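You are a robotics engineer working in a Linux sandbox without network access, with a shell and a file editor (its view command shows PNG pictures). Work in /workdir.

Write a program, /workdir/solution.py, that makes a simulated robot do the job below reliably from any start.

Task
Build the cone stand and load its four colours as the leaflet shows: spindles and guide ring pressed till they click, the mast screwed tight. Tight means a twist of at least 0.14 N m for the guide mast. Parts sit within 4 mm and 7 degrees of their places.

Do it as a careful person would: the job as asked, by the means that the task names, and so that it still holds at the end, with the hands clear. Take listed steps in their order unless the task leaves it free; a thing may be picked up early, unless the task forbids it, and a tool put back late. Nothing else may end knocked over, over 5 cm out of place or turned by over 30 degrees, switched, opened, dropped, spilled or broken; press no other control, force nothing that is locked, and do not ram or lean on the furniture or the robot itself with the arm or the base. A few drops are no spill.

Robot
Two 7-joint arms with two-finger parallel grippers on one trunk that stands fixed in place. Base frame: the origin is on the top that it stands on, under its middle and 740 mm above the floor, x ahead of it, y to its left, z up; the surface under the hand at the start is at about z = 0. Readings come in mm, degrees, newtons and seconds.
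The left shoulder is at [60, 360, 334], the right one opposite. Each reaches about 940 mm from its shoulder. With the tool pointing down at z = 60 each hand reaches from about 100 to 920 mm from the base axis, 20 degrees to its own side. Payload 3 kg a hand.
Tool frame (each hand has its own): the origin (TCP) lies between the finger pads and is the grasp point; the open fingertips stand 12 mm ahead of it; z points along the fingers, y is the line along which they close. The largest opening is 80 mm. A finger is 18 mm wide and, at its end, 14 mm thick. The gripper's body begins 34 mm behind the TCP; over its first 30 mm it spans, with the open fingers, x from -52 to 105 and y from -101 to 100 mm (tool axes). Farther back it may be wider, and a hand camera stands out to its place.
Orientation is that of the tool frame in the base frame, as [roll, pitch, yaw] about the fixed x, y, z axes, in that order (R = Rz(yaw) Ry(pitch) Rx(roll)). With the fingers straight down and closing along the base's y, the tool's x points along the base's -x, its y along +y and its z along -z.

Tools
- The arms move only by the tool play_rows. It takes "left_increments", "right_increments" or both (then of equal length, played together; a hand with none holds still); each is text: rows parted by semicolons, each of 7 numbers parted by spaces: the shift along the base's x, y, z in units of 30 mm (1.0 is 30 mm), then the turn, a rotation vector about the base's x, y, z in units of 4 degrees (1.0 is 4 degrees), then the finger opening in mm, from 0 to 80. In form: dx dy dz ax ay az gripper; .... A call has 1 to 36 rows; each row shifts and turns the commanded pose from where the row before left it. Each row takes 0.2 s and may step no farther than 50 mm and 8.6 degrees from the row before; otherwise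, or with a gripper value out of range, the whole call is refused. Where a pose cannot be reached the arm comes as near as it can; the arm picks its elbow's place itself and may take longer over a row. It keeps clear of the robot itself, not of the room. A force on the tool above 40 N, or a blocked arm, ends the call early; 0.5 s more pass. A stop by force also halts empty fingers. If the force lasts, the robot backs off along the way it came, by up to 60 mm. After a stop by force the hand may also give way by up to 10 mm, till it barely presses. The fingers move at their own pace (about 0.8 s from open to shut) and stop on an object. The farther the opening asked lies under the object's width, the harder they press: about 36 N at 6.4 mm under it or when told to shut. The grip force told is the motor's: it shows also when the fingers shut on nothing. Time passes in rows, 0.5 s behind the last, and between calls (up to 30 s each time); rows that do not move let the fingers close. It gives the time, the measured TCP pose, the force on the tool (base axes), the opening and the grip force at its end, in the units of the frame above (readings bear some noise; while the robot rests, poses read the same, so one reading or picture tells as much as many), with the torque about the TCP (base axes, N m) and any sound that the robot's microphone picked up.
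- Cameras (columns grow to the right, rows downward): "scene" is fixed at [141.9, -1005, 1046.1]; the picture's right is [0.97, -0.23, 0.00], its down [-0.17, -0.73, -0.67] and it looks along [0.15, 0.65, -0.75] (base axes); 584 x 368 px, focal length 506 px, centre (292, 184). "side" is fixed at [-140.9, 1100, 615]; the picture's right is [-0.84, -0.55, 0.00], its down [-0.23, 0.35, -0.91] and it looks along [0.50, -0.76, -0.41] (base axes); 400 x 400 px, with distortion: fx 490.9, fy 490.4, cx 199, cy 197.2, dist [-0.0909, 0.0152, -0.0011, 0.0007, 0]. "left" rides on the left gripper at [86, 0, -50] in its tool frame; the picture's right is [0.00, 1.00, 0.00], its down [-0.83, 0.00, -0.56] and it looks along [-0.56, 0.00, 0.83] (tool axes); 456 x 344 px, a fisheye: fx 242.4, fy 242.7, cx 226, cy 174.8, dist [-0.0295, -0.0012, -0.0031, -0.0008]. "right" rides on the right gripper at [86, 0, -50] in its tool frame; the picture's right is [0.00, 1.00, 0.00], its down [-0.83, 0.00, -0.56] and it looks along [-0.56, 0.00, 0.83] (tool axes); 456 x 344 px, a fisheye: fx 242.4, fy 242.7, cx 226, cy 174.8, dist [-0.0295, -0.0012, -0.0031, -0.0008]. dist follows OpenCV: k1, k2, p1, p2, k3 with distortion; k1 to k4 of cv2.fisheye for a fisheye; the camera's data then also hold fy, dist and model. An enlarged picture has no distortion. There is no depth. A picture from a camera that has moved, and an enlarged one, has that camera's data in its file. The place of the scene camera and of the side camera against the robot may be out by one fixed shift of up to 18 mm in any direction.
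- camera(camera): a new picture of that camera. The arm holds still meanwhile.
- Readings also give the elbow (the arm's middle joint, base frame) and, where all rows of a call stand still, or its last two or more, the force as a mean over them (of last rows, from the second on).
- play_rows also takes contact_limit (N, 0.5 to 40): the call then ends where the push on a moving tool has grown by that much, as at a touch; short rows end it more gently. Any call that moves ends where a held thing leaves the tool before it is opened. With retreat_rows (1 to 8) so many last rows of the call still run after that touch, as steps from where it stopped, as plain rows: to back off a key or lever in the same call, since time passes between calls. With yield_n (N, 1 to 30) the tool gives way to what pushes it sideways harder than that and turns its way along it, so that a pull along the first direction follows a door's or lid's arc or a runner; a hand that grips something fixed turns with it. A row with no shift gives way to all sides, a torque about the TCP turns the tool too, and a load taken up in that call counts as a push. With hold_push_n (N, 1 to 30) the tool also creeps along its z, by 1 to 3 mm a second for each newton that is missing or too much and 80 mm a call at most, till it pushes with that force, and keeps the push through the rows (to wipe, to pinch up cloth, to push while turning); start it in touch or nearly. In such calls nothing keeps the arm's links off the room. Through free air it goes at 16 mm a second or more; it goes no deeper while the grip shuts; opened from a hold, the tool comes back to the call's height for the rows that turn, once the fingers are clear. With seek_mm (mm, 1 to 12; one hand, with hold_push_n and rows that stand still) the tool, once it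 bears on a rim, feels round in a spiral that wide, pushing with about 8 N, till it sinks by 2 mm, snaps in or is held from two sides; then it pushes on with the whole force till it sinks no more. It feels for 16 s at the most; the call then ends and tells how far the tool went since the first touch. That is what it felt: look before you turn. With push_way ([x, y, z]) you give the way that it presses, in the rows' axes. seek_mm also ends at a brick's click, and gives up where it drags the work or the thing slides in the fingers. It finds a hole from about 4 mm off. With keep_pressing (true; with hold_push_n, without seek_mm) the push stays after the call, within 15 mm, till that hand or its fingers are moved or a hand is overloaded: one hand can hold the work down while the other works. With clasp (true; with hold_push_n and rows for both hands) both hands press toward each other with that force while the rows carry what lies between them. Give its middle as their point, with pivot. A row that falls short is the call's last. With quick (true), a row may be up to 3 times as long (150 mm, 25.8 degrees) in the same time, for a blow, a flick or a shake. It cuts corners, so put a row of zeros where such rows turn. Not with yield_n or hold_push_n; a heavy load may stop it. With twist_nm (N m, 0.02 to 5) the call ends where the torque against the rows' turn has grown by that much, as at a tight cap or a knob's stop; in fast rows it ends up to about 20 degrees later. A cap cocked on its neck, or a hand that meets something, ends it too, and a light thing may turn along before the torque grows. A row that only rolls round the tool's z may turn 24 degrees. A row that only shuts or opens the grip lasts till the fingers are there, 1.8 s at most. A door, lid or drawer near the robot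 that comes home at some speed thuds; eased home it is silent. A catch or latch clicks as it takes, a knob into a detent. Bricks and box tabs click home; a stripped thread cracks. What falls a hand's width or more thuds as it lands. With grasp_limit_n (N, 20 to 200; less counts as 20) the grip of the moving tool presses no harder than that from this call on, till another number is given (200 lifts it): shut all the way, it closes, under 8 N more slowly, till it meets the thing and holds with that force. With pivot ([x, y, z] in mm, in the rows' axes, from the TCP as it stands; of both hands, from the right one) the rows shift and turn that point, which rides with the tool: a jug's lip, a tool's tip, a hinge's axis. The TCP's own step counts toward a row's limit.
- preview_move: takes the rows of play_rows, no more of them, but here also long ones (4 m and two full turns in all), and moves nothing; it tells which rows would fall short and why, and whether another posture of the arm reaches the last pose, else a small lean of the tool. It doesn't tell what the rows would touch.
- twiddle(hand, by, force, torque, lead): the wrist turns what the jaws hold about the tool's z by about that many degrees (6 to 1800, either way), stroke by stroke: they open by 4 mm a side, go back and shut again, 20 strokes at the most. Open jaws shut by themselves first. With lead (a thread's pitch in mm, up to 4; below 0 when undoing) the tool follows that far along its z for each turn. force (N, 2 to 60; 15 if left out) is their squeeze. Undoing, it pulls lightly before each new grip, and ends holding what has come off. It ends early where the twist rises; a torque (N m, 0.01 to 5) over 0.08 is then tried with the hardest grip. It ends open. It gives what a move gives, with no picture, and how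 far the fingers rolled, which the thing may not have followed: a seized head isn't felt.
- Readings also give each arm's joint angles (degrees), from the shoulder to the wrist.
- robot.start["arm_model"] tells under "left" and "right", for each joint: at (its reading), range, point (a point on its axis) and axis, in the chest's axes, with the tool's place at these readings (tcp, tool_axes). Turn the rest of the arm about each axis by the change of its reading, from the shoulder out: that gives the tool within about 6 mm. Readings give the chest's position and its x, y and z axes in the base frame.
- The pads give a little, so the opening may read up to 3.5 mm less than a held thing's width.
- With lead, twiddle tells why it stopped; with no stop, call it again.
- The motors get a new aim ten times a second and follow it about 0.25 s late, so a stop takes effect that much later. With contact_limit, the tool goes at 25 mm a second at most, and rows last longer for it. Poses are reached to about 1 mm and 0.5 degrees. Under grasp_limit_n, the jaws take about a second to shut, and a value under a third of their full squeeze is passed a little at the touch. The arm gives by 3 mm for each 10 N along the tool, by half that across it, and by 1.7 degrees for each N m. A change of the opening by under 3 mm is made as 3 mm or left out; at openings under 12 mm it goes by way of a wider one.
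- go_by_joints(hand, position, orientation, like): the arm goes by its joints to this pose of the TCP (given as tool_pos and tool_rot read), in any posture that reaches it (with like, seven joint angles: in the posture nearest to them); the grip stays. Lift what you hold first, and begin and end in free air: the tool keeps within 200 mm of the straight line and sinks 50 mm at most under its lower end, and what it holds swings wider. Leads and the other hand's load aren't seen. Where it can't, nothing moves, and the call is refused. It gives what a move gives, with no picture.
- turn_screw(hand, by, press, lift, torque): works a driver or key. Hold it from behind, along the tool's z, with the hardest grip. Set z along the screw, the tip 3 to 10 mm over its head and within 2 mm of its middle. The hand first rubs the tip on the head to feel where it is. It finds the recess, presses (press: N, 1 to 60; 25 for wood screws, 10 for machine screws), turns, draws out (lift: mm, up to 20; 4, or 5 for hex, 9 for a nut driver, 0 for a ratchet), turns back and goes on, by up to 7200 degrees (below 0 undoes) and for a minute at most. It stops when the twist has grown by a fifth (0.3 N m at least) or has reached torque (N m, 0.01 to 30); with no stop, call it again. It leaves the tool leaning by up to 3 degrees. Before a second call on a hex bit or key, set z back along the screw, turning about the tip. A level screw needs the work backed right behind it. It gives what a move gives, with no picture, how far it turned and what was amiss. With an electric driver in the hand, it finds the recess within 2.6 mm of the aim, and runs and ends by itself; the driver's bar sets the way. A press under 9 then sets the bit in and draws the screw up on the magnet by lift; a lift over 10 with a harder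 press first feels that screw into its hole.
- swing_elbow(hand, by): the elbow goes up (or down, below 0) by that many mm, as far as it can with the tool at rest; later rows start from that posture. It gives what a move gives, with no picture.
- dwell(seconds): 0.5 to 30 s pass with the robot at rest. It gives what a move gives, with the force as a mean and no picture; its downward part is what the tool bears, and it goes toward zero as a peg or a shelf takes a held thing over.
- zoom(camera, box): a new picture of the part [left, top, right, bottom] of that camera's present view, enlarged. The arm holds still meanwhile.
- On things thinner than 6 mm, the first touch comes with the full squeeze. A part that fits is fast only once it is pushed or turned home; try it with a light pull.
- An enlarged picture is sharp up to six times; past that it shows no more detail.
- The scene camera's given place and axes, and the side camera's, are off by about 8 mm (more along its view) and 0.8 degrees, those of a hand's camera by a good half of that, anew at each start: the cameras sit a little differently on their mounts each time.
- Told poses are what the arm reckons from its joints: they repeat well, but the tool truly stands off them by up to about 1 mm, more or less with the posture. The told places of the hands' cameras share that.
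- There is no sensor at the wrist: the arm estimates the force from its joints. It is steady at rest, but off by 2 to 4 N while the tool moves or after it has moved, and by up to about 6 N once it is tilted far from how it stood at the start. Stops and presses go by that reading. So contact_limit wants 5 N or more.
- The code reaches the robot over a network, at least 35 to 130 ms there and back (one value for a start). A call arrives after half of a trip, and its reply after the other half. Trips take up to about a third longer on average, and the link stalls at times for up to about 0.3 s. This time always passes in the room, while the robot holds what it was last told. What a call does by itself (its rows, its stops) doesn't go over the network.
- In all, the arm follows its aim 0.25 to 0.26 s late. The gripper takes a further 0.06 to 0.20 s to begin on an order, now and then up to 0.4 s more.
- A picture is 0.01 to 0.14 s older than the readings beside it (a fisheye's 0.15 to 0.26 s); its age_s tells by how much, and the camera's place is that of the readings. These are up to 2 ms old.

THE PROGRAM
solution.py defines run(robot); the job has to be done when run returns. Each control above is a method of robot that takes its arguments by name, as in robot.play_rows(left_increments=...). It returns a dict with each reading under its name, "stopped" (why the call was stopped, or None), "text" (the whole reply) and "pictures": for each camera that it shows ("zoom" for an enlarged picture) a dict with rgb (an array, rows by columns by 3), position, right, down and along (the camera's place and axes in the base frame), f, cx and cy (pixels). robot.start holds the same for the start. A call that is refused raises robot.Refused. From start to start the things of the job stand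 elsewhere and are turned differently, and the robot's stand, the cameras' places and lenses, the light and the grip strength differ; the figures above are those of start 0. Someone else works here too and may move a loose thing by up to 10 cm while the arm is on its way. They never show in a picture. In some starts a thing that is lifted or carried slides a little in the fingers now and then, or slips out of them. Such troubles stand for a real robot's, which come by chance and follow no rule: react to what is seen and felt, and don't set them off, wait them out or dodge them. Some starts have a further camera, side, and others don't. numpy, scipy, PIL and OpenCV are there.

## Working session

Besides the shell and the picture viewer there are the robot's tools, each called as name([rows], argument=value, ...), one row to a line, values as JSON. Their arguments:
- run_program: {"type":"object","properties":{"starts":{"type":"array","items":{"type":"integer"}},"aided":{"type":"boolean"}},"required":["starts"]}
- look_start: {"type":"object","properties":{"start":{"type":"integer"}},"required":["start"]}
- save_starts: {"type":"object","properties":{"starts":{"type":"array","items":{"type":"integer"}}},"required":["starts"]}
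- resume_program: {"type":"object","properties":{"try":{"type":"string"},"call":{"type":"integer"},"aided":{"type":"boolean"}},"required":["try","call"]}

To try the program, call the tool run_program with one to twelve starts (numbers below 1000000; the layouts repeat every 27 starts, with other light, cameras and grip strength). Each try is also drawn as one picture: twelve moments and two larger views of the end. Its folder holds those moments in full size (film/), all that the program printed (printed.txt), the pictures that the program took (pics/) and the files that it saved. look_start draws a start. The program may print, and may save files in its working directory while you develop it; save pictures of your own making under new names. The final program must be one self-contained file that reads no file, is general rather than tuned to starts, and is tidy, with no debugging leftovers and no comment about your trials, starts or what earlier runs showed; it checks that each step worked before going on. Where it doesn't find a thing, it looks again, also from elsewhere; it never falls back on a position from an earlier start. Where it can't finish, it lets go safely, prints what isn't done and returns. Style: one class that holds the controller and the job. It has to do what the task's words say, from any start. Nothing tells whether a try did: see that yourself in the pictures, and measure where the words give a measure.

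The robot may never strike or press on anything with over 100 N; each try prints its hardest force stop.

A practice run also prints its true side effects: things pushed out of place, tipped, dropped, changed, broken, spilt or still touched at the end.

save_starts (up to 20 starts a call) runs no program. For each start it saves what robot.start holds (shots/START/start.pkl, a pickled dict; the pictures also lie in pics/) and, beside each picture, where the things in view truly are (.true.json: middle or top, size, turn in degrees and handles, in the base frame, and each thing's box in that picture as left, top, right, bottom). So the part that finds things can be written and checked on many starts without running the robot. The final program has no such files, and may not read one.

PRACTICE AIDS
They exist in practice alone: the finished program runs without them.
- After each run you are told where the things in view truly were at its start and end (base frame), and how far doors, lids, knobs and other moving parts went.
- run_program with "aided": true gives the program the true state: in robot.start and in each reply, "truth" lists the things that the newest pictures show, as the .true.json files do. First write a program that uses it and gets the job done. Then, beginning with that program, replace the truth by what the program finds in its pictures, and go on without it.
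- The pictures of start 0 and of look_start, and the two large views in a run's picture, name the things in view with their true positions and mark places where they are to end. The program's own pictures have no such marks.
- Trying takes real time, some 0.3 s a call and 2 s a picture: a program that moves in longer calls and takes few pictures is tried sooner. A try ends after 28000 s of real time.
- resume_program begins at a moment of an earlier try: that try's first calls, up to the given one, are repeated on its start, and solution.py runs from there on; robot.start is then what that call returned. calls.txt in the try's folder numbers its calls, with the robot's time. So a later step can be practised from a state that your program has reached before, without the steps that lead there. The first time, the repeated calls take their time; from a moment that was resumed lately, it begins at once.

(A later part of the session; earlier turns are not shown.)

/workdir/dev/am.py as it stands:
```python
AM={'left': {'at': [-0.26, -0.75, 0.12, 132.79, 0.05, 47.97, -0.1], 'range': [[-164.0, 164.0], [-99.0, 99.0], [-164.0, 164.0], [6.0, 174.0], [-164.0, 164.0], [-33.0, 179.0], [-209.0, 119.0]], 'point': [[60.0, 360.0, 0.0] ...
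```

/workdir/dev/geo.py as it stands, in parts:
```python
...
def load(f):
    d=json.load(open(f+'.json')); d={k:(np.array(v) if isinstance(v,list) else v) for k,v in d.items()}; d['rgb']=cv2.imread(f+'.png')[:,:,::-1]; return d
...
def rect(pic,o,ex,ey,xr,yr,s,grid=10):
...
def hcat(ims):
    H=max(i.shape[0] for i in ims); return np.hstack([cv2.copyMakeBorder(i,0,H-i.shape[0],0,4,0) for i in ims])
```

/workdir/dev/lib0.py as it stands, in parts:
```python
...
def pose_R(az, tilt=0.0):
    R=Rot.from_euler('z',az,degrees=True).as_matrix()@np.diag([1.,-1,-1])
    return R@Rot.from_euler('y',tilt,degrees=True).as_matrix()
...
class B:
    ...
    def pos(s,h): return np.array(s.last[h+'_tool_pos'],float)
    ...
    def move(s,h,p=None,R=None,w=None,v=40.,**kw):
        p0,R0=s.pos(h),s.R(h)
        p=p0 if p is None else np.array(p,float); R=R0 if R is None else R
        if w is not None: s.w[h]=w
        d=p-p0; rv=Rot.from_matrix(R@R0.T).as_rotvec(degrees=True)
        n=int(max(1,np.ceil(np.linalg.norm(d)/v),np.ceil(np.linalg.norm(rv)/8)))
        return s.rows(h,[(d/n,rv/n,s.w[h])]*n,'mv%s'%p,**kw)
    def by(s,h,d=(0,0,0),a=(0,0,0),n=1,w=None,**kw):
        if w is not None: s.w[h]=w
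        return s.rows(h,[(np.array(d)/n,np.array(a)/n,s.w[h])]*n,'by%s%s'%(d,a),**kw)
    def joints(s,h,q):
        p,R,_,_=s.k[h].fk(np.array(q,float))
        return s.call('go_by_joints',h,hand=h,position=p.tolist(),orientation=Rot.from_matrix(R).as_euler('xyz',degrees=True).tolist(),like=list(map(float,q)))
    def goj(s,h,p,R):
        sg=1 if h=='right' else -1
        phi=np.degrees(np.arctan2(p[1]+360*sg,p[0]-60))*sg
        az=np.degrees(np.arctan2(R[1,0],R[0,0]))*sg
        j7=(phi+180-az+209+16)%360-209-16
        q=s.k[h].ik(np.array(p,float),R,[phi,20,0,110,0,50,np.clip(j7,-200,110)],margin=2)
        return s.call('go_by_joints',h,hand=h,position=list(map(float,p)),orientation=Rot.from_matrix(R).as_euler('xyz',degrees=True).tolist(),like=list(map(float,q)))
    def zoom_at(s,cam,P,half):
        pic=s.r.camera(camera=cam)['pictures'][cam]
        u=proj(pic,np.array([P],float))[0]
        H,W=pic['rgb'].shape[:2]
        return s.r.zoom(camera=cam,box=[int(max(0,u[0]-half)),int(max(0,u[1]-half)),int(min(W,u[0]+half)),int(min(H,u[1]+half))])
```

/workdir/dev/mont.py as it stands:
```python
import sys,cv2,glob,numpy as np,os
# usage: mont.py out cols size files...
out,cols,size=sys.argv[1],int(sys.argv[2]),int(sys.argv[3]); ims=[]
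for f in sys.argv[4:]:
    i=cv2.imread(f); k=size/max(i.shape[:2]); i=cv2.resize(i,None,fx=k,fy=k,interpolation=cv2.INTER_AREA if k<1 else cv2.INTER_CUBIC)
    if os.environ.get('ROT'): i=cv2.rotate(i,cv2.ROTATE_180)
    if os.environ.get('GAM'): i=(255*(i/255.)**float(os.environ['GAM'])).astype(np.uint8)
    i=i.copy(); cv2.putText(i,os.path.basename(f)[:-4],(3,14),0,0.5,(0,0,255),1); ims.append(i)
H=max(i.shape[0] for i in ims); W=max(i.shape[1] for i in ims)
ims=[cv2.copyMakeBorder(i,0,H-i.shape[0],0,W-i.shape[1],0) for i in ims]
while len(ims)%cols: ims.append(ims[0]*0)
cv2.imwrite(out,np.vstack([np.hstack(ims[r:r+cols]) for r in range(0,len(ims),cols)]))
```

resume_program(try="006_start0", call=41, aided=true)

```text
start 0: the program ran to its end; ended at 250 s after 63 calls; force stops 0; side effects: none; picture: runs/008_start0/film.png
truly, at the start (base frame, mm): cone stand base middle [363.0, 11.0, 8.0], turned -85.0 degrees; felt pad middle [164.0, 253.0, 5.0], turned -68.0 degrees; red embroidery cone middle [445.0, -143.0, 50.0], turned -72.0 degrees; felt pad middle [298.0, 392.0, 5.0], turned -55.0 degrees; yellow embroidery cone middle [241.0, -270.0, 50.0], turned -78.0 degrees; felt pad middle [371.0, 291.0, 5.0], turned -83.0 degrees; green embroidery cone middle [464.0, -266.0, 50.0], turned -76.0 degrees; felt pad middle [487.0, 374.0, 5.0], turned -116.0 degrees; blue embroidery cone middle [329.0, -158.0, 50.0], turned -102.0 degrees; cone spindle middle [259.0, 206.0, 52.0], turned -98.0 degrees; cone spindle middle [309.0, 199.0, 52.0], turned -98.0 degrees; cone spindle middle [358.0, 192.0, 52.0], turned -98.0 degrees; cone spindle middle [408.0, 185.0, 52.0], turned -98.0 degrees; guide mast middle [457.0, 178.0, 95.0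], turned -98.0 degrees; guide ring middle [270.0, -436.0, 13.0], turned -107.0 degrees; cone stand leaflet middle [636.0, -91.0, 133.0], turned -96.0 degrees
truly, at the end (base frame, mm): cone stand base middle [363.0, 11.0, 8.0], turned -85.0 degrees; felt pad middle [164.0, 253.0, 5.0], turned -68.0 degrees; red embroidery cone middle [445.0, -143.0, 50.0], turned -72.0 degrees; felt pad middle [298.0, 392.0, 5.0], turned -55.0 degrees; yellow embroidery cone middle [241.0, -270.0, 50.0], turned -78.0 degrees; felt pad middle [371.0, 291.0, 5.0], turned -83.0 degrees; green embroidery cone middle [464.0, -266.0, 50.0], turned -76.0 degrees; felt pad middle [487.0, 374.0, 5.0], turned -116.0 degrees; blue embroidery cone middle [329.0, -158.0, 50.0], turned -102.0 degrees; cone spindle middle [309.0, 56.0, 47.0], turned -97.0 degrees; cone spindle middle [318.0, -43.0, 47.0], turned -97.0 degrees; cone spindle middle [418.0, -34.0, 47.0], turned -97.0 degrees; cone spindle middle [409.0, 65.0, 47.0], turned -95.0 degrees; guide mast middle [363.0, 11.0, 90.0], turned -95.0 degrees; guide ring middle [270.0, -436.0, 13.0], turned -107.0 degrees; spindle block middle [358.0, 192.0, 10.0], turned -98.0 degrees
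by(0, 0, 0)(0, 0, 0) r t 157.8 [408.4 184.6  70.5] [179.9, 0.0, -175.3] F [-0.4, 2.6, -0.7] T [-0.11, 0.06, 0.25] w 13.3 36.3 J [ 43  39  15 104 -16  38  62] 
by(0, 0, 0)(0, 0, 0) r t 180.9 [407.9  64.8  64.1] [179.7, -1.4, -175.1] F [1.1, 2.5, -1.1] T [-0.14, 0.09, 0.24] w 13.3 37.1 J [ 35  28  14 126 -12  28  53] the right tool went since the first touch: [-1.5, -0.6, -2.5] | heard: snap | stopped in row 5 (right hand): it sank and bears again, or is held from two sides; the commanded pose is now the measured one
by(0, 0, 0)(0, 0, 0) r t 189.4 [357.7 191.7  69.7] [-180.0, 0.0, -175.1] F [-0.1, 0.2, -1.7] T [-0.07, 0.05, 0.21] w 13.3 35.9 J [ 46  37  16 109 -17  36  68] 
by(0, 0, 0)(0, 0, 0) r t 202.6 [417.  -34.8  64.7] [179.8, 0.0, -174.6] F [0.3, 3.3, -1.4] T [-0.41, -0.1, 0.06] w 13.3 36.7 J [ 30  20  11 140 -10  20  44] the right tool went since the first touch: [-2.2, -0.6, -10.6] | heard: snap | stopped in row 5 (right hand): it sank and bears again, or is held from two sides; the commanded pose is now the measured one
by(0, 0, 0)(0, 0, 0) r t 211.5 [308.8 199.8  69.7] [-179.9, -0.2, -174.8] F [-1.3, 1.1, -2.5] T [-0.01, -0.02, 0.13] w 13.3 36.0 J [ 47  36  19 112 -19  36  73] 
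by(0, 0, 0)(0, 0, 0) r t 224.9 [318.4 -43.7  64.4] [-180.0, 0.0, -174.7] F [-2.3, 1.5, -3.1] T [-0.11, -0.08, 0.2] w 13.3 35.6 J [ 33  13  15 153 -14  14  56] the right tool went since the first touch: [0.8, -3.2, -10.7] | heard: snap | stopped in row 5 (right hand): it sank and bears again, or is held from two sides; the commanded pose is now the measured one
by(0, 0, 0)(0, 0, 0) r t 234.2 [259.  205.8  69.5] [-179.9, 0.0, -175.4] F [-0.1, 2.9, -2.3] T [-0.19, -0.08, 0.15] w 13.3 36.2 J [ 47  35  23 115 -23  35  82] 
by(0, 0, 0)(0, 0, 0) r t 246.5 [309.1  55.8  64.5] [179.8, 0.3, -174.9] F [-0.8, 1.6, -0.9] T [-0.26, 0.04, 0.21] w 13.3 36.3 J [ 37  21  19 139 -19  21  68] the right tool went since the first touch: [2.6, 0.3, -10.6] | heard: snap | stopped in row 5 (right hand): it sank and bears again, or is held from two sides; the commanded pose is now the measured one
[([363.0, 11.0, 8.0], -85.0, 0), ([309.0, 56.0, 47.0], -97.0, 0), ([318.0, -43.0, 47.0], -97.0, 0), ([418.0, -34.0, 47.0], -97.0, 0), ([409.0, 65.0, 47.0], -95.0, 0), ([358.0, 192.0, 10.0], -98.0, 0)]
```

```bash
cd /workdir; tail -2 runs/008_start0/calls.txt; cat dev/lib0.py dev/am.py > solution.py; cat >> solution.py <<'E'
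import io,contextlib
def tr(b,n):
    r=b.r.camera(camera='scene')
    return [(t['centre'],t['yaw'],t['tilt']) for t in r['truth'] if any(k in t['name'] for k in n)]
def quiet(): return contextlib.redirect_stdout(io.StringIO())
def run(robot):
    R='right'; L='left'
    r=robot.dwell(seconds=0.5); robot.start.update(r); robot.start['arm_model']=AM
    b=B(robot); b.w[R]=38
    c,s=np.cos(np.radians(5)),np.sin(np.radians(5))
    H=[np.array([363+c*x-s*y,11+s*x+c*y]) for x,y in ((50,50),(50,-50),(-50,-50),(-50,50))]
    for (S,az,tilt),h,off in zip([((371,291),185,0),((487,374),60,22),((164,253),270,0),((298,392),72,15)],H,[(0,0),(1.5,0),(0,2.5),(-2,-1)]):
        a2=185 if tilt==0 else (95 if h[1]<0 else 5)
        with quiet():
            b.goj(R,[*S,260],pose_R(az,tilt))
            b.move(R,[*S,60],pose_R(az,tilt),w=76)
            b.zoom_at(R,[*S,9],70)
        b.move(R,[*S,14+tilt*.13],pose_R(az,tilt),v=10)
        b.by(R,w=0)
        with quiet():
            b.move(R,[*S,260],pose_R(az,tilt),v=25)
            b.goj(R,[*h,260],pose_R(a2,tilt))
            b.move(R,[*(h+off),112],pose_R(a2,tilt),v=25)
            b.zoom_at(R,[*h,98],90)
        b.move(R,[*(h+off),62+tilt*.1],pose_R(a2,tilt),v=7,contact_limit=10)
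        b.by(R,w=70,n=3)
        with quiet():
            b.by(R,(0,0,190),n=7)
        print(tr(b,['pad']))
    b.zoom_at('side',[363,11,20],40)
E
```

```text
103 249.4 s play_rows
104 249.5 s camera
```

resume_program(try="008_start0", call=104, aided=true)

```text
start 0: the program crashed; ended at 299 s after 32 calls; force stops 0; side effects: none; picture: runs/009_start0/film.png
truly, at the start (base frame, mm): cone stand base middle [363.0, 11.0, 8.0], turned -85.0 degrees; felt pad middle [164.0, 253.0, 5.0], turned -68.0 degrees; red embroidery cone middle [445.0, -143.0, 50.0], turned -72.0 degrees; felt pad middle [298.0, 392.0, 5.0], turned -55.0 degrees; yellow embroidery cone middle [241.0, -270.0, 50.0], turned -78.0 degrees; felt pad middle [371.0, 291.0, 5.0], turned -83.0 degrees; green embroidery cone middle [464.0, -266.0, 50.0], turned -76.0 degrees; felt pad middle [487.0, 374.0, 5.0], turned -116.0 degrees; blue embroidery cone middle [329.0, -158.0, 50.0], turned -102.0 degrees; cone spindle middle [259.0, 206.0, 52.0], turned -98.0 degrees; cone spindle middle [309.0, 199.0, 52.0], turned -98.0 degrees; cone spindle middle [358.0, 192.0, 52.0], turned -98.0 degrees; cone spindle middle [408.0, 185.0, 52.0], turned -98.0 degrees; guide mast middle [457.0, 178.0, 95.0], turned -98.0 degrees; guide ring middle [270.0, -436.0, 13.0], turned -107.0 degrees; cone stand leaflet middle [636.0, -91.0, 133.0], turned -96.0 degrees
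truly, at the end (base frame, mm): cone stand base middle [363.0, 11.0, 8.0], turned -85.0 degrees; felt pad middle [164.0, 253.0, 5.0], turned -68.0 degrees; red embroidery cone middle [445.0, -143.0, 50.0], turned -72.0 degrees; felt pad middle [298.0, 392.0, 5.0], turned -55.0 degrees; yellow embroidery cone middle [241.0, -270.0, 50.0], turned -78.0 degrees; felt pad middle [409.0, 65.0, 20.0], turned -63.0 degrees; green embroidery cone middle [464.0, -266.0, 50.0], turned -76.0 degrees; felt pad middle [418.0, -34.0, 20.0], turned -77.0 degrees; blue embroidery cone middle [329.0, -158.0, 50.0], turned -102.0 degrees; cone spindle middle [309.0, 56.0, 47.0], turned -97.0 degrees; cone spindle middle [318.0, -43.0, 47.0], turned -97.0 degrees; cone spindle middle [418.0, -34.0, 47.0], turned -97.0 degrees; cone spindle middle [409.0, 65.0, 47.0], turned -95.0 degrees; guide mast middle [363.0, 11.0, 90.0], turned -95.0 degrees; guide ring middle [270.0, -436.0, 13.0], turned -107.0 degrees; cone stand leaflet middle [636.0, -91.0, 133.0], turned -96.0 degrees
, -0.13, 0.24] w 37.4 32.5 J [ 50  23   0 127  -1  30  46] stopped in row 5 (right hand): the force on the tool changed by as much as was asked; the commanded pose now lies on the row's line, as far along as the tool got
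by(0, 0, 0)(0, 0, 0) r t 268.2 [408.1  65.1  96.4] [179.9, -0.1, -174.8] F [-1.6, -0.2, -2.2] T [0.24, 0.03, 0.2] w 70.3 0.0 J [ 50  23   1 127   0  30  46] 
[([164.0, 253.0, 5.0], -68.0, 0), ([298.0, 392.0, 5.0], -55.0, 0), ([409.0, 65.0, 20.0], -63.0, 0), ([487.0, 374.0, 5.0], -116.0, 0)]
mv[487.  374.   16.9] r t 279.8 [486.7 374.6  17.1] [180.0, -21.8, 60.0] F [-0.9, 1.0, -1.5] T [0.13, -0.19, 0.16] w 76.3 0.1 J [  60   77    0   47    0   34 -180] 
by(0, 0, 0)(0, 0, 0) r t 281.5 [486.8 373.7  16.7] [-180.0, -21.7, 60.0] F [-1.5, 1.7, -1.3] T [0.06, -0.29, 0.11] w 38.0 30.4 J [  60   77    0   47    0   34 -180] 
mv[418.7 -34.5  64.2] r t 295.0 [417.8 -33.9  98.4] [-179.7, -21.9, 94.7] F [-2.2, 0.4, 0.3] T [0.09, -0.05, 0.25] w 38.0 29.4 J [ 39  14   5 142  60  18  72] stopped in row 4 (right hand): the force on the tool changed by as much as was asked; the commanded pose now lies on the row's line, as far along as the tool got
by(0, 0, 0)(0, 0, 0) r t 296.8 [418.6 -34.3  98.7] [179.6, -22.2, 95.0] F [-1.4, -0.4, -1.8] T [0.26, -0.02, 0.18] w 69.9 0.1 J [ 38  14   5 142  61  18  71] 
[([164.0, 253.0, 5.0], -68.0, 0), ([298.0, 392.0, 5.0], -55.0, 0), ([409.0, 65.0, 20.0], -63.0, 0), ([418.0, -34.0, 20.0], -77.0, 0)]
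Traceback (most recent call last):
  File "solution.py", line 98, in run
    b.goj(R,[*S,260],pose_R(az,tilt))
    ~~~~~^^^^^^^^^^^^^^^^^^^^^^^^^^^^
  File "solution.py", line 77, in goj
    return s.call('go_by_joints',h,hand=h,position=list(map(float,p)),orientation=Rot.from_matrix(R).as_euler('xyz',degrees=True).tolist(),like=list(map(float,q)))
           ~~~~~~^^^^^^^^^^^^^^^^^^^^^^^^^^^^^^^^^^^^^^^^^^^^^^^^^^^^^^^^^^^^^^^^^^^^^^^^^^^^^^^^^^^^^^^^^^^^^^^^^^^^^^^^^^^^^^^^^^^^^^^^^^^^^^^^^^^^^^^^^^^^^^^^^^
  File "solution.py", line 49, in call
    r=getattr(s.r,name)(**kw)
Refused: it found no way there; nothing moved
```

```bash
cd /workdir; head -4 runs/009_start0/printed.txt; P=runs/009_start0/pics; GAM=0.8 python3 dev/mont.py dev/a.png 4 400 $P/*zoom.png
```

```text
mv[371. 291.  14.] r t 256.5 [371.  290.6  13.8] [-179.8, 0.3, -175.2] F [-0.6, 3.3, -0.6] T [-0.11, 0.15, 0.17] w 75.7 0.0 J [64 56  1 80 -2 44 61] 
by(0, 0, 0)(0, 0, 0) r t 258.2 [370.9 290.6  13.7] [-179.8, 0.3, -175.2] F [-0.3, 3.3, -0.4] T [-0.14, 0.17, 0.18] w 37.8 34.6 J [64 56  1 80 -2 44 61] 
mv[408.5  65.2  62. ] r t 266.6 [409.   65.   96.4] [-179.9, 0.4, -174.8] F [-0.1, -0.5, -1.4] T [0.15, -0.13, 0.24] w 37.4 32.5 J [ 50  23   0 127  -1  30  46] stopped in row 5 (right hand): the force on the tool changed by as much as was asked; the commanded pose now lies on the row's line, as far along as the tool got
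by(0, 0, 0)(0, 0, 0) r t 268.2 [408.1  65.1  96.4] [179.9, -0.1, -174.8] F [-1.6, -0.2, -2.2] T [0.24, 0.03, 0.2] w 70.3 0.0 J [ 50  23   1 127   0  30  46] 
```

View /workdir/dev/a.png

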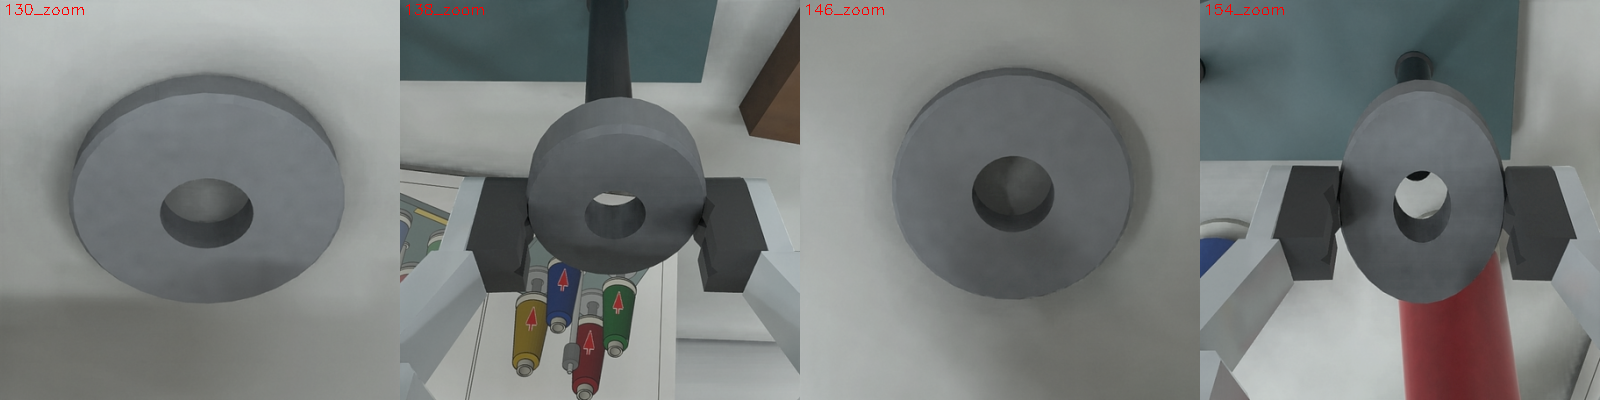

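```bash
cd /workdir; tail -2 runs/009_start0/calls.txt; cat dev/lib0.py dev/am.py > solution.py; cat >> solution.py <<'E'
import io,contextlib
def tr(b,n):
    r=b.r.camera(camera='scene')
    return [(t['centre'],t['yaw'],t['tilt']) for t in r['truth'] if any(k in t['name'] for k in n)]
def quiet(): return contextlib.redirect_stdout(io.StringIO())
def run(robot):
    R='right'; L='left'
    r=robot.dwell(seconds=0.5); robot.start.update(r); robot.start['arm_model']=AM
    b=B(robot); b.w[R]=70
    c,s=np.cos(np.radians(5)),np.sin(np.radians(5))
    H=[np.array([363+c*x-s*y,11+s*x+c*y]) for x,y in ((50,50),(50,-50),(-50,-50),(-50,50))]
    b.joints(L,[45,0,-120,110,0,70,0])
    for (S,az,tilt),h,off in zip([((164,253),95,20),((298,392),72,15)],H[2:],[(0,2.5),(-2,-1)]):
        a2=95 if h[1]<0 else 5
        with quiet():
            b.goj(R,[*S,260],pose_R(az,tilt))
            b.move(R,[*S,60],pose_R(az,tilt),w=76)
            b.move(R,[*S,14+tilt*.13],pose_R(az,tilt),v=10)
        b.by(R,w=51)
        with quiet():
            b.move(R,[*S,260],pose_R(az,tilt),v=25)
            b.goj(R,[*h,260],pose_R(a2,tilt))
            b.move(R,[*(h+off),112],pose_R(a2,tilt),v=25)
            b.zoom_at(R,[*h,98],90)
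        b.move(R,[*(h+off),56],pose_R(a2,tilt),v=7,contact_limit=10)
        b.by(R,w=70,n=3)
        with quiet():
            b.by(R,(0,0,190),n=7)
    print(tr(b,['pad']))
    for S,h,off,gz in zip([(445,-143),(464,-266),(329,-158)],[H[0],H[3],H[2]],[(0,0),(2,0),(0,3.5)],[80,72,96]):
        with quiet():
            b.goj(R,[*S,290],pose_R(185))
            b.move(R,[*S,140],pose_R(185),w=64)
            b.zoom_at(R,[*S,80],80)
            b.move(R,[*S,gz],pose_R(185),v=15)
        b.by(R,w=0)
        with quiet():
            b.move(R,[*S,290],pose_R(185),v=25)
            b.move(R,[*h,290],pose_R(185),v=25)
            b.move(R,[*(h+off),gz+100],pose_R(185),v=25)
            b.zoom_at('side',[*h,120],40)
        b.move(R,[*(h+off),gz+20],pose_R(185),v=7,contact_limit=10)
        with quiet():
            b.by(R,w=56,n=3)
            b.by(R,(0,0,170),n=7)
    print(tr(b,['embroidery']))
    b.zoom_at('side',[363,11,60],45)
E
```

```text
134 298.8 s play_rows
135 298.8 s camera
```

resume_program(try="009_start0", call=135, aided=true)

```text
start 0: the program crashed; ended at 302 s after 3 calls; force stops 0; side effects: none; picture: runs/010_start0/film.png
truly, at the start (base frame, mm): cone stand base middle [363.0, 11.0, 8.0], turned -85.0 degrees; felt pad middle [164.0, 253.0, 5.0], turned -68.0 degrees; red embroidery cone middle [445.0, -143.0, 50.0], turned -72.0 degrees; felt pad middle [298.0, 392.0, 5.0], turned -55.0 degrees; yellow embroidery cone middle [241.0, -270.0, 50.0], turned -78.0 degrees; felt pad middle [371.0, 291.0, 5.0], turned -83.0 degrees; green embroidery cone middle [464.0, -266.0, 50.0], turned -76.0 degrees; felt pad middle [487.0, 374.0, 5.0], turned -116.0 degrees; blue embroidery cone middle [329.0, -158.0,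 50.0], turned -102.0 degrees; cone spindle middle [259.0, 206.0, 52.0], turned -98.0 degrees; cone spindle middle [309.0, 199.0, 52.0], turned -98.0 degrees; cone spindle middle [358.0, 192.0, 52.0], turned -98.0 degrees; cone spindle middle [408.0, 185.0, 52.0], turned -98.0 degrees; guide mast middle [457.0, 178.0, 95.0], turned -98.0 degrees; guide ring middle [270.0, -436.0, 13.0], turned -107.0 degrees; cone stand leaflet middle [636.0, -91.0, 133.0], turned -96.0 degrees
truly, at the end (base frame, mm): cone stand base middle [363.0, 11.0, 8.0], turned -85.0 degrees; felt pad middle [164.0, 253.0, 5.0], turned -68.0 degrees; red embroidery cone middle [445.0, -143.0, 50.0], turned -72.0 degrees; felt pad middle [298.0, 392.0, 5.0], turned -55.0 degrees; yellow embroidery cone middle [241.0, -270.0, 50.0], turned -78.0 degrees; felt pad middle [409.0, 65.0, 20.0], turned -63.0 degrees; green embroidery cone middle [464.0, -266.0, 50.0], turned -76.0 degrees; felt pad middle [418.0, -35.0, 20.0], turned -69.0 degrees; blue embroidery cone middle [329.0, -158.0, 50.0], turned -102.0 degrees; cone spindle middle [309.0, 56.0, 47.0], turned -97.0 degrees; cone spindle middle [318.0, -43.0, 47.0], turned -97.0 degrees; cone spindle middle [418.0, -34.0, 47.0], turned -97.0 degrees; cone spindle middle [409.0, 65.0, 47.0], turned -95.0 degrees; guide mast middle [363.0, 11.0, 90.0], turned -95.0 degrees; guide ring middle [270.0, -436.0, 13.0], turned -107.0 degrees; cone stand leaflet middle [636.0, -91.0, 133.0], turned -96.0 degrees
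go_by_joints l t 301.7 [205.3 900.3 389. ] [-179.9, 0.1, -105.0] F [1.5, -0.2, -1.5] T [0.13, 0.07, 0.02] w 80.0 0.0 J [ -4   0 -71 110   0  70   0] 
Traceback (most recent call last):
  File "solution.py", line 99, in run
    b.goj(R,[*S,260],pose_R(az,tilt))
    ~~~~~^^^^^^^^^^^^^^^^^^^^^^^^^^^^
  File "solution.py", line 77, in goj
    return s.call('go_by_joints',h,hand=h,position=list(map(float,p)),orientation=Rot.from_matrix(R).as_euler('xyz',degrees=True).tolist(),like=list(map(float,q)))
           ~~~~~~^^^^^^^^^^^^^^^^^^^^^^^^^^^^^^^^^^^^^^^^^^^^^^^^^^^^^^^^^^^^^^^^^^^^^^^^^^^^^^^^^^^^^^^^^^^^^^^^^^^^^^^^^^^^^^^^^^^^^^^^^^^^^^^^^^^^^^^^^^^^^^^^^^
  File "solution.py", line 49, in call
    r=getattr(s.r,name)(**kw)
Refused: it found no way there; nothing moved
```

```bash
cd /workdir; cat dev/lib0.py > solution.py; cat >> solution.py <<'E'
def run(robot):
    R='right'; L='left'
    b=B(robot)
    b.move(R,[440,-100,330]); b.move(L,[460,400,330])
    for q in ([45,0,-120,110,0,70,0],[45,-25,-110,120,0,70,0],[0,-20,-70,120,0,70,0],[-135,20,50,90,0,70,0],[-150,0,0,110,0,70,0],[45,-25,-110,120,0,70,0]):
        try: print(q); b.joints(L,q)
        except robot.Refused as e: print(e)
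    b.by(L,(0,0,10))
    b.move(R,[350,100,290],pose_R(100,20))
    p=b.pos(R)
    for S in ((164,253),(120,280)):
        d=(np.array([*S,290])-p)/30
        r=robot.preview_move(right_increments='%f %f %f 0 0 0 80;0 0 -9 0 0 0 80'%tuple(d)); print(r)
    b.move(R,[164,253,290]); b.move(R,[164,253,40])
    robot.camera(camera='side')
E
```

```text
(no output)
```

run_program(starts=[0], aided=true)

```text
start 0: the program ran to its end; ended at 33 s after 15 calls; force stops 0; side effects: none; picture: runs/011_start0/film.png
truly, at the start (base frame, mm): cone stand base middle [363.0, 11.0, 8.0], turned -85.0 degrees; felt pad middle [164.0, 253.0, 5.0], turned -68.0 degrees; red embroidery cone middle [445.0, -143.0, 50.0], turned -72.0 degrees; felt pad middle [298.0, 392.0, 5.0], turned -55.0 degrees; yellow embroidery cone middle [241.0, -270.0, 50.0], turned -78.0 degrees; felt pad middle [371.0, 291.0, 5.0], turned -83.0 degrees; green embroidery cone middle [464.0, -266.0, 50.0], turned -76.0 degrees; felt pad middle [487.0, 374.0, 5.0], turned -116.0 degrees; blue embroidery cone middle [329.0, -158.0, 50.0], turned -102.0 degrees; cone spindle middle [259.0, 206.0, 52.0], turned -98.0 degrees; cone spindle middle [309.0, 199.0, 52.0], turned -98.0 degrees; cone spindle middle [358.0, 192.0, 52.0], turned -98.0 degrees; cone spindle middle [408.0, 185.0, 52.0], turned -98.0 degrees; guide mast middle [457.0, 178.0, 95.0], turned -98.0 degrees; guide ring middle [270.0, -436.0, 13.0], turned -107.0 degrees; cone stand leaflet middle [636.0, -91.0, 133.0], turned -96.0 degrees
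truly, at the end (base frame, mm): cone stand base middle [363.0, 11.0, 8.0], turned -85.0 degrees; felt pad middle [164.0, 253.0, 5.0], turned -68.0 degrees; red embroidery cone middle [445.0, -143.0, 50.0], turned -72.0 degrees; felt pad middle [298.0, 392.0, 5.0], turned -55.0 degrees; yellow embroidery cone middle [241.0, -270.0, 50.0], turned -78.0 degrees; felt pad middle [371.0, 291.0, 5.0], turned -83.0 degrees; green embroidery cone middle [464.0, -266.0, 50.0], turned -76.0 degrees; felt pad middle [487.0, 374.0, 5.0], turned -116.0 degrees; blue embroidery cone middle [329.0, -158.0, 50.0], turned -102.0 degrees; cone spindle middle [259.0, 206.0, 52.0], turned -98.0 degrees; cone spindle middle [309.0, 199.0, 52.0], turned -98.0 degrees; cone spindle middle [358.0, 192.0, 52.0], turned -98.0 degrees; cone spindle middle [408.0, 185.0, 52.0], turned -98.0 degrees; guide mast middle [457.0, 178.0, 95.0], turned -98.0 degrees; guide ring middle [270.0, -436.0, 13.0], turned -107.0 degrees; spindle block middle [358.0, 192.0, 10.0], turned -98.0 degrees
0, 56.0, 100.0], 'yaw': -72.0, 'tilt': 0, 'foot_top_z': [0.0, 100.0]}, {'name': 'felt pad', 'centre': [298.0, 392.0, 5.0], 'size': [56.0, 56.0, 9.0], 'yaw': -55.0, 'tilt': 0, 'foot_top_z': [0.0, 9.0]}, {'name': 'yellow embroidery cone', 'centre': [241.0, -270.0, 50.0], 'size': [56.0, 56.0, 100.0], 'yaw': -78.0, 'tilt': 0, 'foot_top_z': [0.0, 100.0]}, {'name': 'felt pad', 'centre': [371.0, 291.0, 5.0], 'size': [56.0, 56.0, 9.0], 'yaw': -83.0, 'tilt': 0, 'foot_top_z': [0.0, 9.0]}, {'name': 'green embroidery cone', 'centre': [464.0, -266.0, 50.0], 'size': [56.0, 56.0, 100.0], 'yaw': -76.0, 'tilt': 0, 'foot_top_z': [0.0, 100.0]}, {'name': 'felt pad', 'centre': [487.0, 374.0, 5.0], 'size': [56.0, 56.0, 9.0], 'yaw': -116.0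, 'tilt': 0, 'foot_top_z': [0.0, 9.0]}, {'name': 'blue embroidery cone', 'centre': [329.0, -158.0, 50.0], 'size': [56.0, 56.0, 100.0], 'yaw': -102.0, 'tilt': 0, 'foot_top_z': [0.0, 100.0]}, {'name': 'cone spindle', 'centre': [259.0, 206.0, 52.0], 'size': [17.0, 17.0, 84.0], 'yaw': -98.0, 'tilt': 0, 'foot_top_z': [10.0, 94.0]}, {'name': 'cone spindle', 'centre': [309.0, 199.0, 52.0], 'size': [17.0, 17.0, 84.0], 'yaw': -98.0, 'tilt': 0, 'foot_top_z': [10.0, 94.0]}, {'name': 'cone spindle', 'centre': [358.0, 192.0, 52.0], 'size': [17.0, 17.0, 84.0], 'yaw': -98.0, 'tilt': 0, 'foot_top_z': [10.0, 94.0]}, {'name': 'cone spindle', 'centre': [408.0, 185.0, 52.0], 'size': [17.0, 17.0, 84.0], 'yaw': -98.0, 'tilt': 0, 'foot_top_z': [10.0, 94.0]}, {'name': 'guide mast', 'centre': [457.0, 178.0, 95.0], 'size': [24.0, 24.0, 172.0], 'yaw': -98.0, 'tilt': 0, 'foot_top_z': [9.0, 181.0]}, {'name': 'guide ring', 'centre': [270.0, -436.0, 13.0], 'size': [142.0, 142.0, 26.0], 'yaw': -107.0, 'tilt': 0, 'foot_top_z': [0.0, 26.0]}, {'name': 'spindle block', 'centre': [358.0, 192.0, 10.0], 'size': [60.0, 250.0, 20.0], 'yaw': -98.0, 'tilt': 0, 'foot_top_z': [0.0, 20.0]}], 'pictures': {}}
mv[164. 253. 290.] r t 31.2 [169.3 249.  290. ] [-180.0, -19.8, 100.2] F [0.6, 1.1, -1.3] T [0.08, 0.0, 0.02] w 80.0 0.1 J [-26 -41  95 117  64  56 119] right hand out of reach, approached as far as the arm can: row 7 (row 7: the arm would meet the robot's body; short by 7.0 mm and 0.0 degrees)
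mv[164. 253.  40.] r t 32.6 [167.5 249.9 170.1] [-180.0, -20.0, 100.3] F [0.0, 1.0, -1.9] T [-0.04, -0.03, 0.15] w 80.0 0.0 J [-43 -36 121 120  68  38 113] right hand out of reach, approached as far as the arm can: row 4 (row 4: the arm would meet the other arm; short by 22.0 mm and 0.0 degrees)
```

```bash
cd /workdir; cut -c1-420 runs/011_start0/printed.txt | head -19; ls runs/011_start0/pics | tail -3; python3 dev/mont.py dev/a.png 3 560 $(ls runs/011_start0/pics/*side.png | tail -1) runs/011_start0/film/11* shots/10/pics/000_scene.png
```

```text
mv[ 440. -100.  330.] r t 1.4 [ 440.4 -100.4  329.5] [-180.0, 0.2, -180.0] F [-0.3, 1.8, -3.0] T [-0.1, 0.04, 0.08] w 80.0 0.0 J [ 59 -16 -24 135  -8  60  40] 
mv[460. 400. 330.] l t 2.8 [459.8 400.2 329.9] [-179.9, 0.2, -179.9] F [2.1, -2.4, -2.0] T [0.4, 0.24, 0.2] w 80.0 0.0 J [ -3 -26  -3 145  -1  60  -5] 
[45, 0, -120, 110, 0, 70, 0]
go_by_joints l t 6.7 [204.5 900.7 389.1] [-179.8, -0.1, -105.1] F [2.3, 0.1, 0.1] T [0.14, 0.25, 0.03] w 80.0 0.0 J [  35    0 -110  110    0   70    0] 
[45, -25, -110, 120, 0, 70, 0]
go_by_joints l t 8.2 [293.4 800.5 239.4] [-155.4, -17.3, -121.2] F [3.0, -1.5, 0.5] T [0.33, 0.5, 0.14] w 80.0 0.1 J [  44  -27 -108  120   -2   70    1] 
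[0, -20, -70, 120, 0, 70, 0]
go_by_joints l t 10.3 [230.9 836.6 370.9] [-161.0, -2.8, -112.2] F [1.9, -2.4, 0.1] T [0.29, 0.09, 0.19] w 80.0 0.0 J [ -1 -19 -70 120   1  70  -1] 
[-135, 20, 50, 90, 0, 70, 0]
go_by_joints l t 14.8 [  74.3 1017.3  417.9] [-164.7, 6.7, -91.4] F [2.8, -1.0, -0.9] T [0.36, 0.29, 0.18] w 80.0 0.0 J [-133   19   47   90    2   70   -1] 
[-150, 0, 0, 110, 0, 70, 0]
go_by_joints l t 17.8 [-424.3  640.5  389.1] [-180.0, -0.3, -30.0] F [1.2, -1.4, -1.5] T [0.03, 0.08, -0.05] w 80.0 0.0 J [-153    0    3  110    0   70    0] 
[45, -25, -110, 120, 0, 70, 0]
go_by_joints l t 24.9 [293.3 800.4 239.4] [-155.3, -17.4, -121.0] F [2.8, -1.2, 0.5] T [0.22, 0.37, 0.1] w 80.0 0.0 J [  44  -26 -108  120   -1   70    1] 
by(0, 0, 10)(0, 0, 0) l t 25.6 [293.  800.6 249.9] [-155.3, -17.4, -120.9] F [2.8, -1.2, -1.3] T [0.12, 0.4, 0.15] w 80.0 0.2 J [  42  -26 -107  120   -1   71    1] 
mv[350. 100. 290.] r t 28.4 [349.4 100.3 290.3] [-179.9, -19.9, 100.0] F [1.0, 0.3, -2.6] T [0.17, 0.02, 0.15] w 80.0 0.1 J [ 63  -3  -7 133  22  38 119] 
{'stopped': None, 'text': "right hand would fall short: row 1, 2 (row 1: the arm would meet the robot's body; short by 7.0 mm and 0.0 degrees; no clear posture reaches the last pose from here; it does with the tool turned by [9.0, 12.0, 4.0] degrees about the base axes)", 'right hand would fall short': "row 1, 2 (row 1: the arm would meet the robot's body; short by 7.0 mm and 0.0 degrees; no clear posture reaches the
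{'stopped': None, 'text': "right hand would fall short: row 1, 2 (row 1: the arm would meet the robot's body; short by 59.0 mm and 0.0 degrees; no clear posture reaches the last pose from here)", 'right hand would fall short': "row 1, 2 (row 1: the arm would meet the robot's body; short by 59.0 mm and 0.0 degrees; no clear posture reaches the last pose from here)", 'truth': [{'name': 'cone stand base', 'centre': [363
mv[164. 253. 290.] r t 31.2 [169.3 249.  290. ] [-180.0, -19.8, 100.2] F [0.6, 1.1, -1.3] T [0.08, 0.0, 0.02] w 80.0 0.1 J [-26 -41  95 117  64  56 119] right hand out of reach, approached as far as the arm can: row 7 (row 7: the arm would meet the robot's body; short by 7.0 mm and 0.0 degrees)
000_side.png
019_side.json
019_side.png
```

View /workdir/dev/a.png

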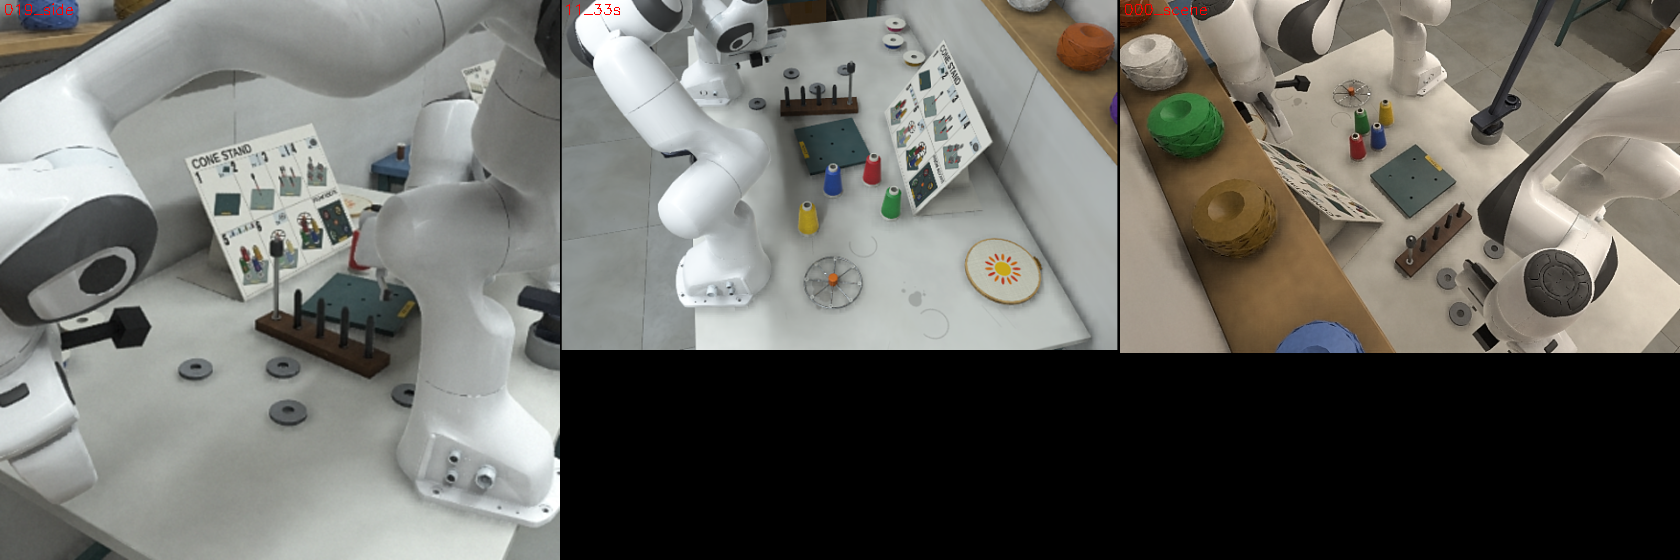

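```bash
cd /workdir; python3 - <<'E'
import sys; sys.path.insert(0,'/workdir/dev')
from geo import *
ims=[]
for s in (9,18,19):
    p=load(f'shots/{s}/pics/000_scene'); print(p['position'])
    ims.append(rect(p,[0,0,0],[1,0,0],[0,0,1],(-200,150),(-30,450),1.1,50))
p=load('shots/3/pics/000_scene')
p=load('shots/9/pics/000_scene')
ims.append(rect(p,[60,-360,0],[0,-1,0],[1,0,0],(-200,200),(-200,200),1.1,50))
cv2.imwrite('dev/a.png',hcat(ims))
d='runs/004_start0/pics/'
a=rect(load(d+'030_zoom'),[0,0,0],[0,0,0],[0,0,0],(0,1),(0,1),1,0)
E
python3 - <<'E'
import sys; sys.path.insert(0,'/workdir/dev')
from geo import *
def ray(p,u,v):
    d=p['along']+p['right']*(u-p['cx'])/p['f']+p['down']*(v-p['cy'])/p['f']; return d/np.linalg.norm(d)
def tri(obs):
    A=np.zeros((3,3));b=np.zeros(3)
    for s,u,v in obs:
        p=load(f'/workdir/shots/{s}/pics/000_scene'); d=ray(p,u,v); M=np.eye(3)-np.outer(d,d); A+=M;b+=M@p['position']
    return np.linalg.solve(A,b).round()
print('clamp top',tri([(9,183,150),(10,966-584,132),(18,203,143),(19,768-584,124),(17,1336-1168,868-736)]))
# shelf front edge: planes through camera and picture line
def plane(s,a,b):
    p=load(f'/workdir/shots/{s}/pics/000_scene'); n=np.cross(ray(p,*a),ray(p,*b)); n/=np.linalg.norm(n); return n,n@p['position']
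L=[plane(10,(625-584,0),(868-584,367)),plane(9,(502,0),(582,290)),plane(0,(410,0),(583,160)),plane(16,(1098-584,0),(1167-584,365))]
A=np.array([[n[0],n[2]] for n,c in L]); print(np.linalg.lstsq(A,[c for n,c in L],rcond=None)[0],[n.round(2) for n,c in L])
E
```

```text
[ 442.8 -636.5  836.7]
[ 537.4 -784.4  663.3]
[ 394.6 -691.8  898.2]
clamp top [  8. -10.  53.]
[667.5554149  487.45258396] [array([ 1.  ,  0.  , -0.05]), array([-0.81,  0.01, -0.58]), array([-0.66, -0.1 , -0.74]), array([-0.83, -0.05, -0.55])]
```

View /workdir/dev/a.png

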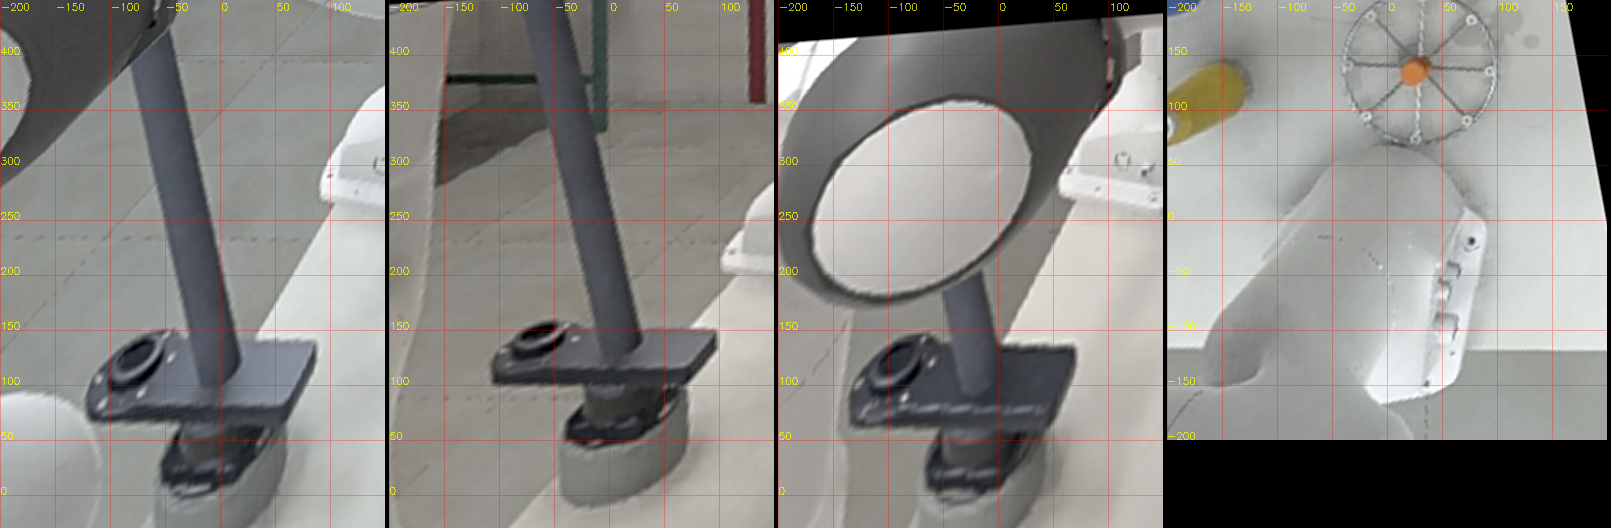

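```bash
cd /workdir; cat dev/lib0.py dev/am.py > solution.py; cat >> solution.py <<'E'
import io,contextlib
def tr(b,n):
    r=b.r.camera(camera='scene')
    return [(t['centre'],t['yaw'],t['tilt']) for t in r['truth'] if any(k in t['name'] for k in n)]
def quiet(): return contextlib.redirect_stdout(io.StringIO())
def run(robot):
    R='right'; L='left'
    r=robot.dwell(seconds=0.5); robot.start.update(r); robot.start['arm_model']=AM
    b=B(robot); b.w[R]=70
    c,s=np.cos(np.radians(5)),np.sin(np.radians(5))
    H=[np.array([363+c*x-s*y,11+s*x+c*y]) for x,y in ((50,50),(50,-50),(-50,-50),(-50,50))]
    with quiet(): b.joints(L,[45,-10,-120,110,0,70,0])
    for (S,az,tilt),h,off in zip([((164,253),300,-15),((298,392),72,15)],H[2:],[(0,2.5),(-2,-1)]):
        a2=185 if h[1]<0 else 5
        with quiet():
            b.goj(R,[S[0]+40,S[1]-60,200],pose_R(az,tilt))
            b.move(R,[*S,60],pose_R(az,tilt),w=76)
        b.move(R,[*S,14+abs(tilt)*.13],pose_R(az,tilt),v=10)
        b.by(R,w=51)
        with quiet():
            b.move(R,[*S,60],pose_R(az,tilt),v=25)
            b.move(R,[S[0]+40,S[1]-60,260],pose_R(az,tilt),v=25)
            b.goj(R,[*h,260],pose_R(a2,tilt))
            b.move(R,[*(h+off),112],pose_R(a2,tilt),v=25)
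            b.zoom_at(R,[*h,98],90)
        b.move(R,[*(h+off),52],pose_R(a2,tilt),v=7,contact_limit=10)
        with quiet():
            b.by(R,w=70,n=3)
            b.by(R,(0,0,190),n=7)
    print(tr(b,['pad']))
    for S,h,off,gz in zip([(445,-143),(464,-266),(329,-158)],[H[0],H[3],H[2]],[(0,0),(2,0),(0,3.5)],[80,72,96]):
        with quiet():
            b.goj(R,[*S,290],pose_R(185))
            b.move(R,[*S,140],pose_R(185),w=64)
            b.zoom_at(R,[*S,80],80)
            b.move(R,[*S,gz],pose_R(185),v=15)
            b.by(R,w=0)
            b.move(R,[*S,290],pose_R(185),v=25)
            b.move(R,[*h,290],pose_R(185),v=25)
            b.move(R,[*(h+off),gz+100],pose_R(185),v=25)
            b.zoom_at(R,[*h,140],100)
        b.move(R,[*(h+off),gz+20],pose_R(185),v=7,contact_limit=10)
        with quiet():
            b.by(R,w=56,n=3)
            b.by(R,(0,0,170),n=7)
    print(tr(b,['embroidery']))
    b.zoom_at('side',[363,11,60],45)
E
```

```text
(no output)
```

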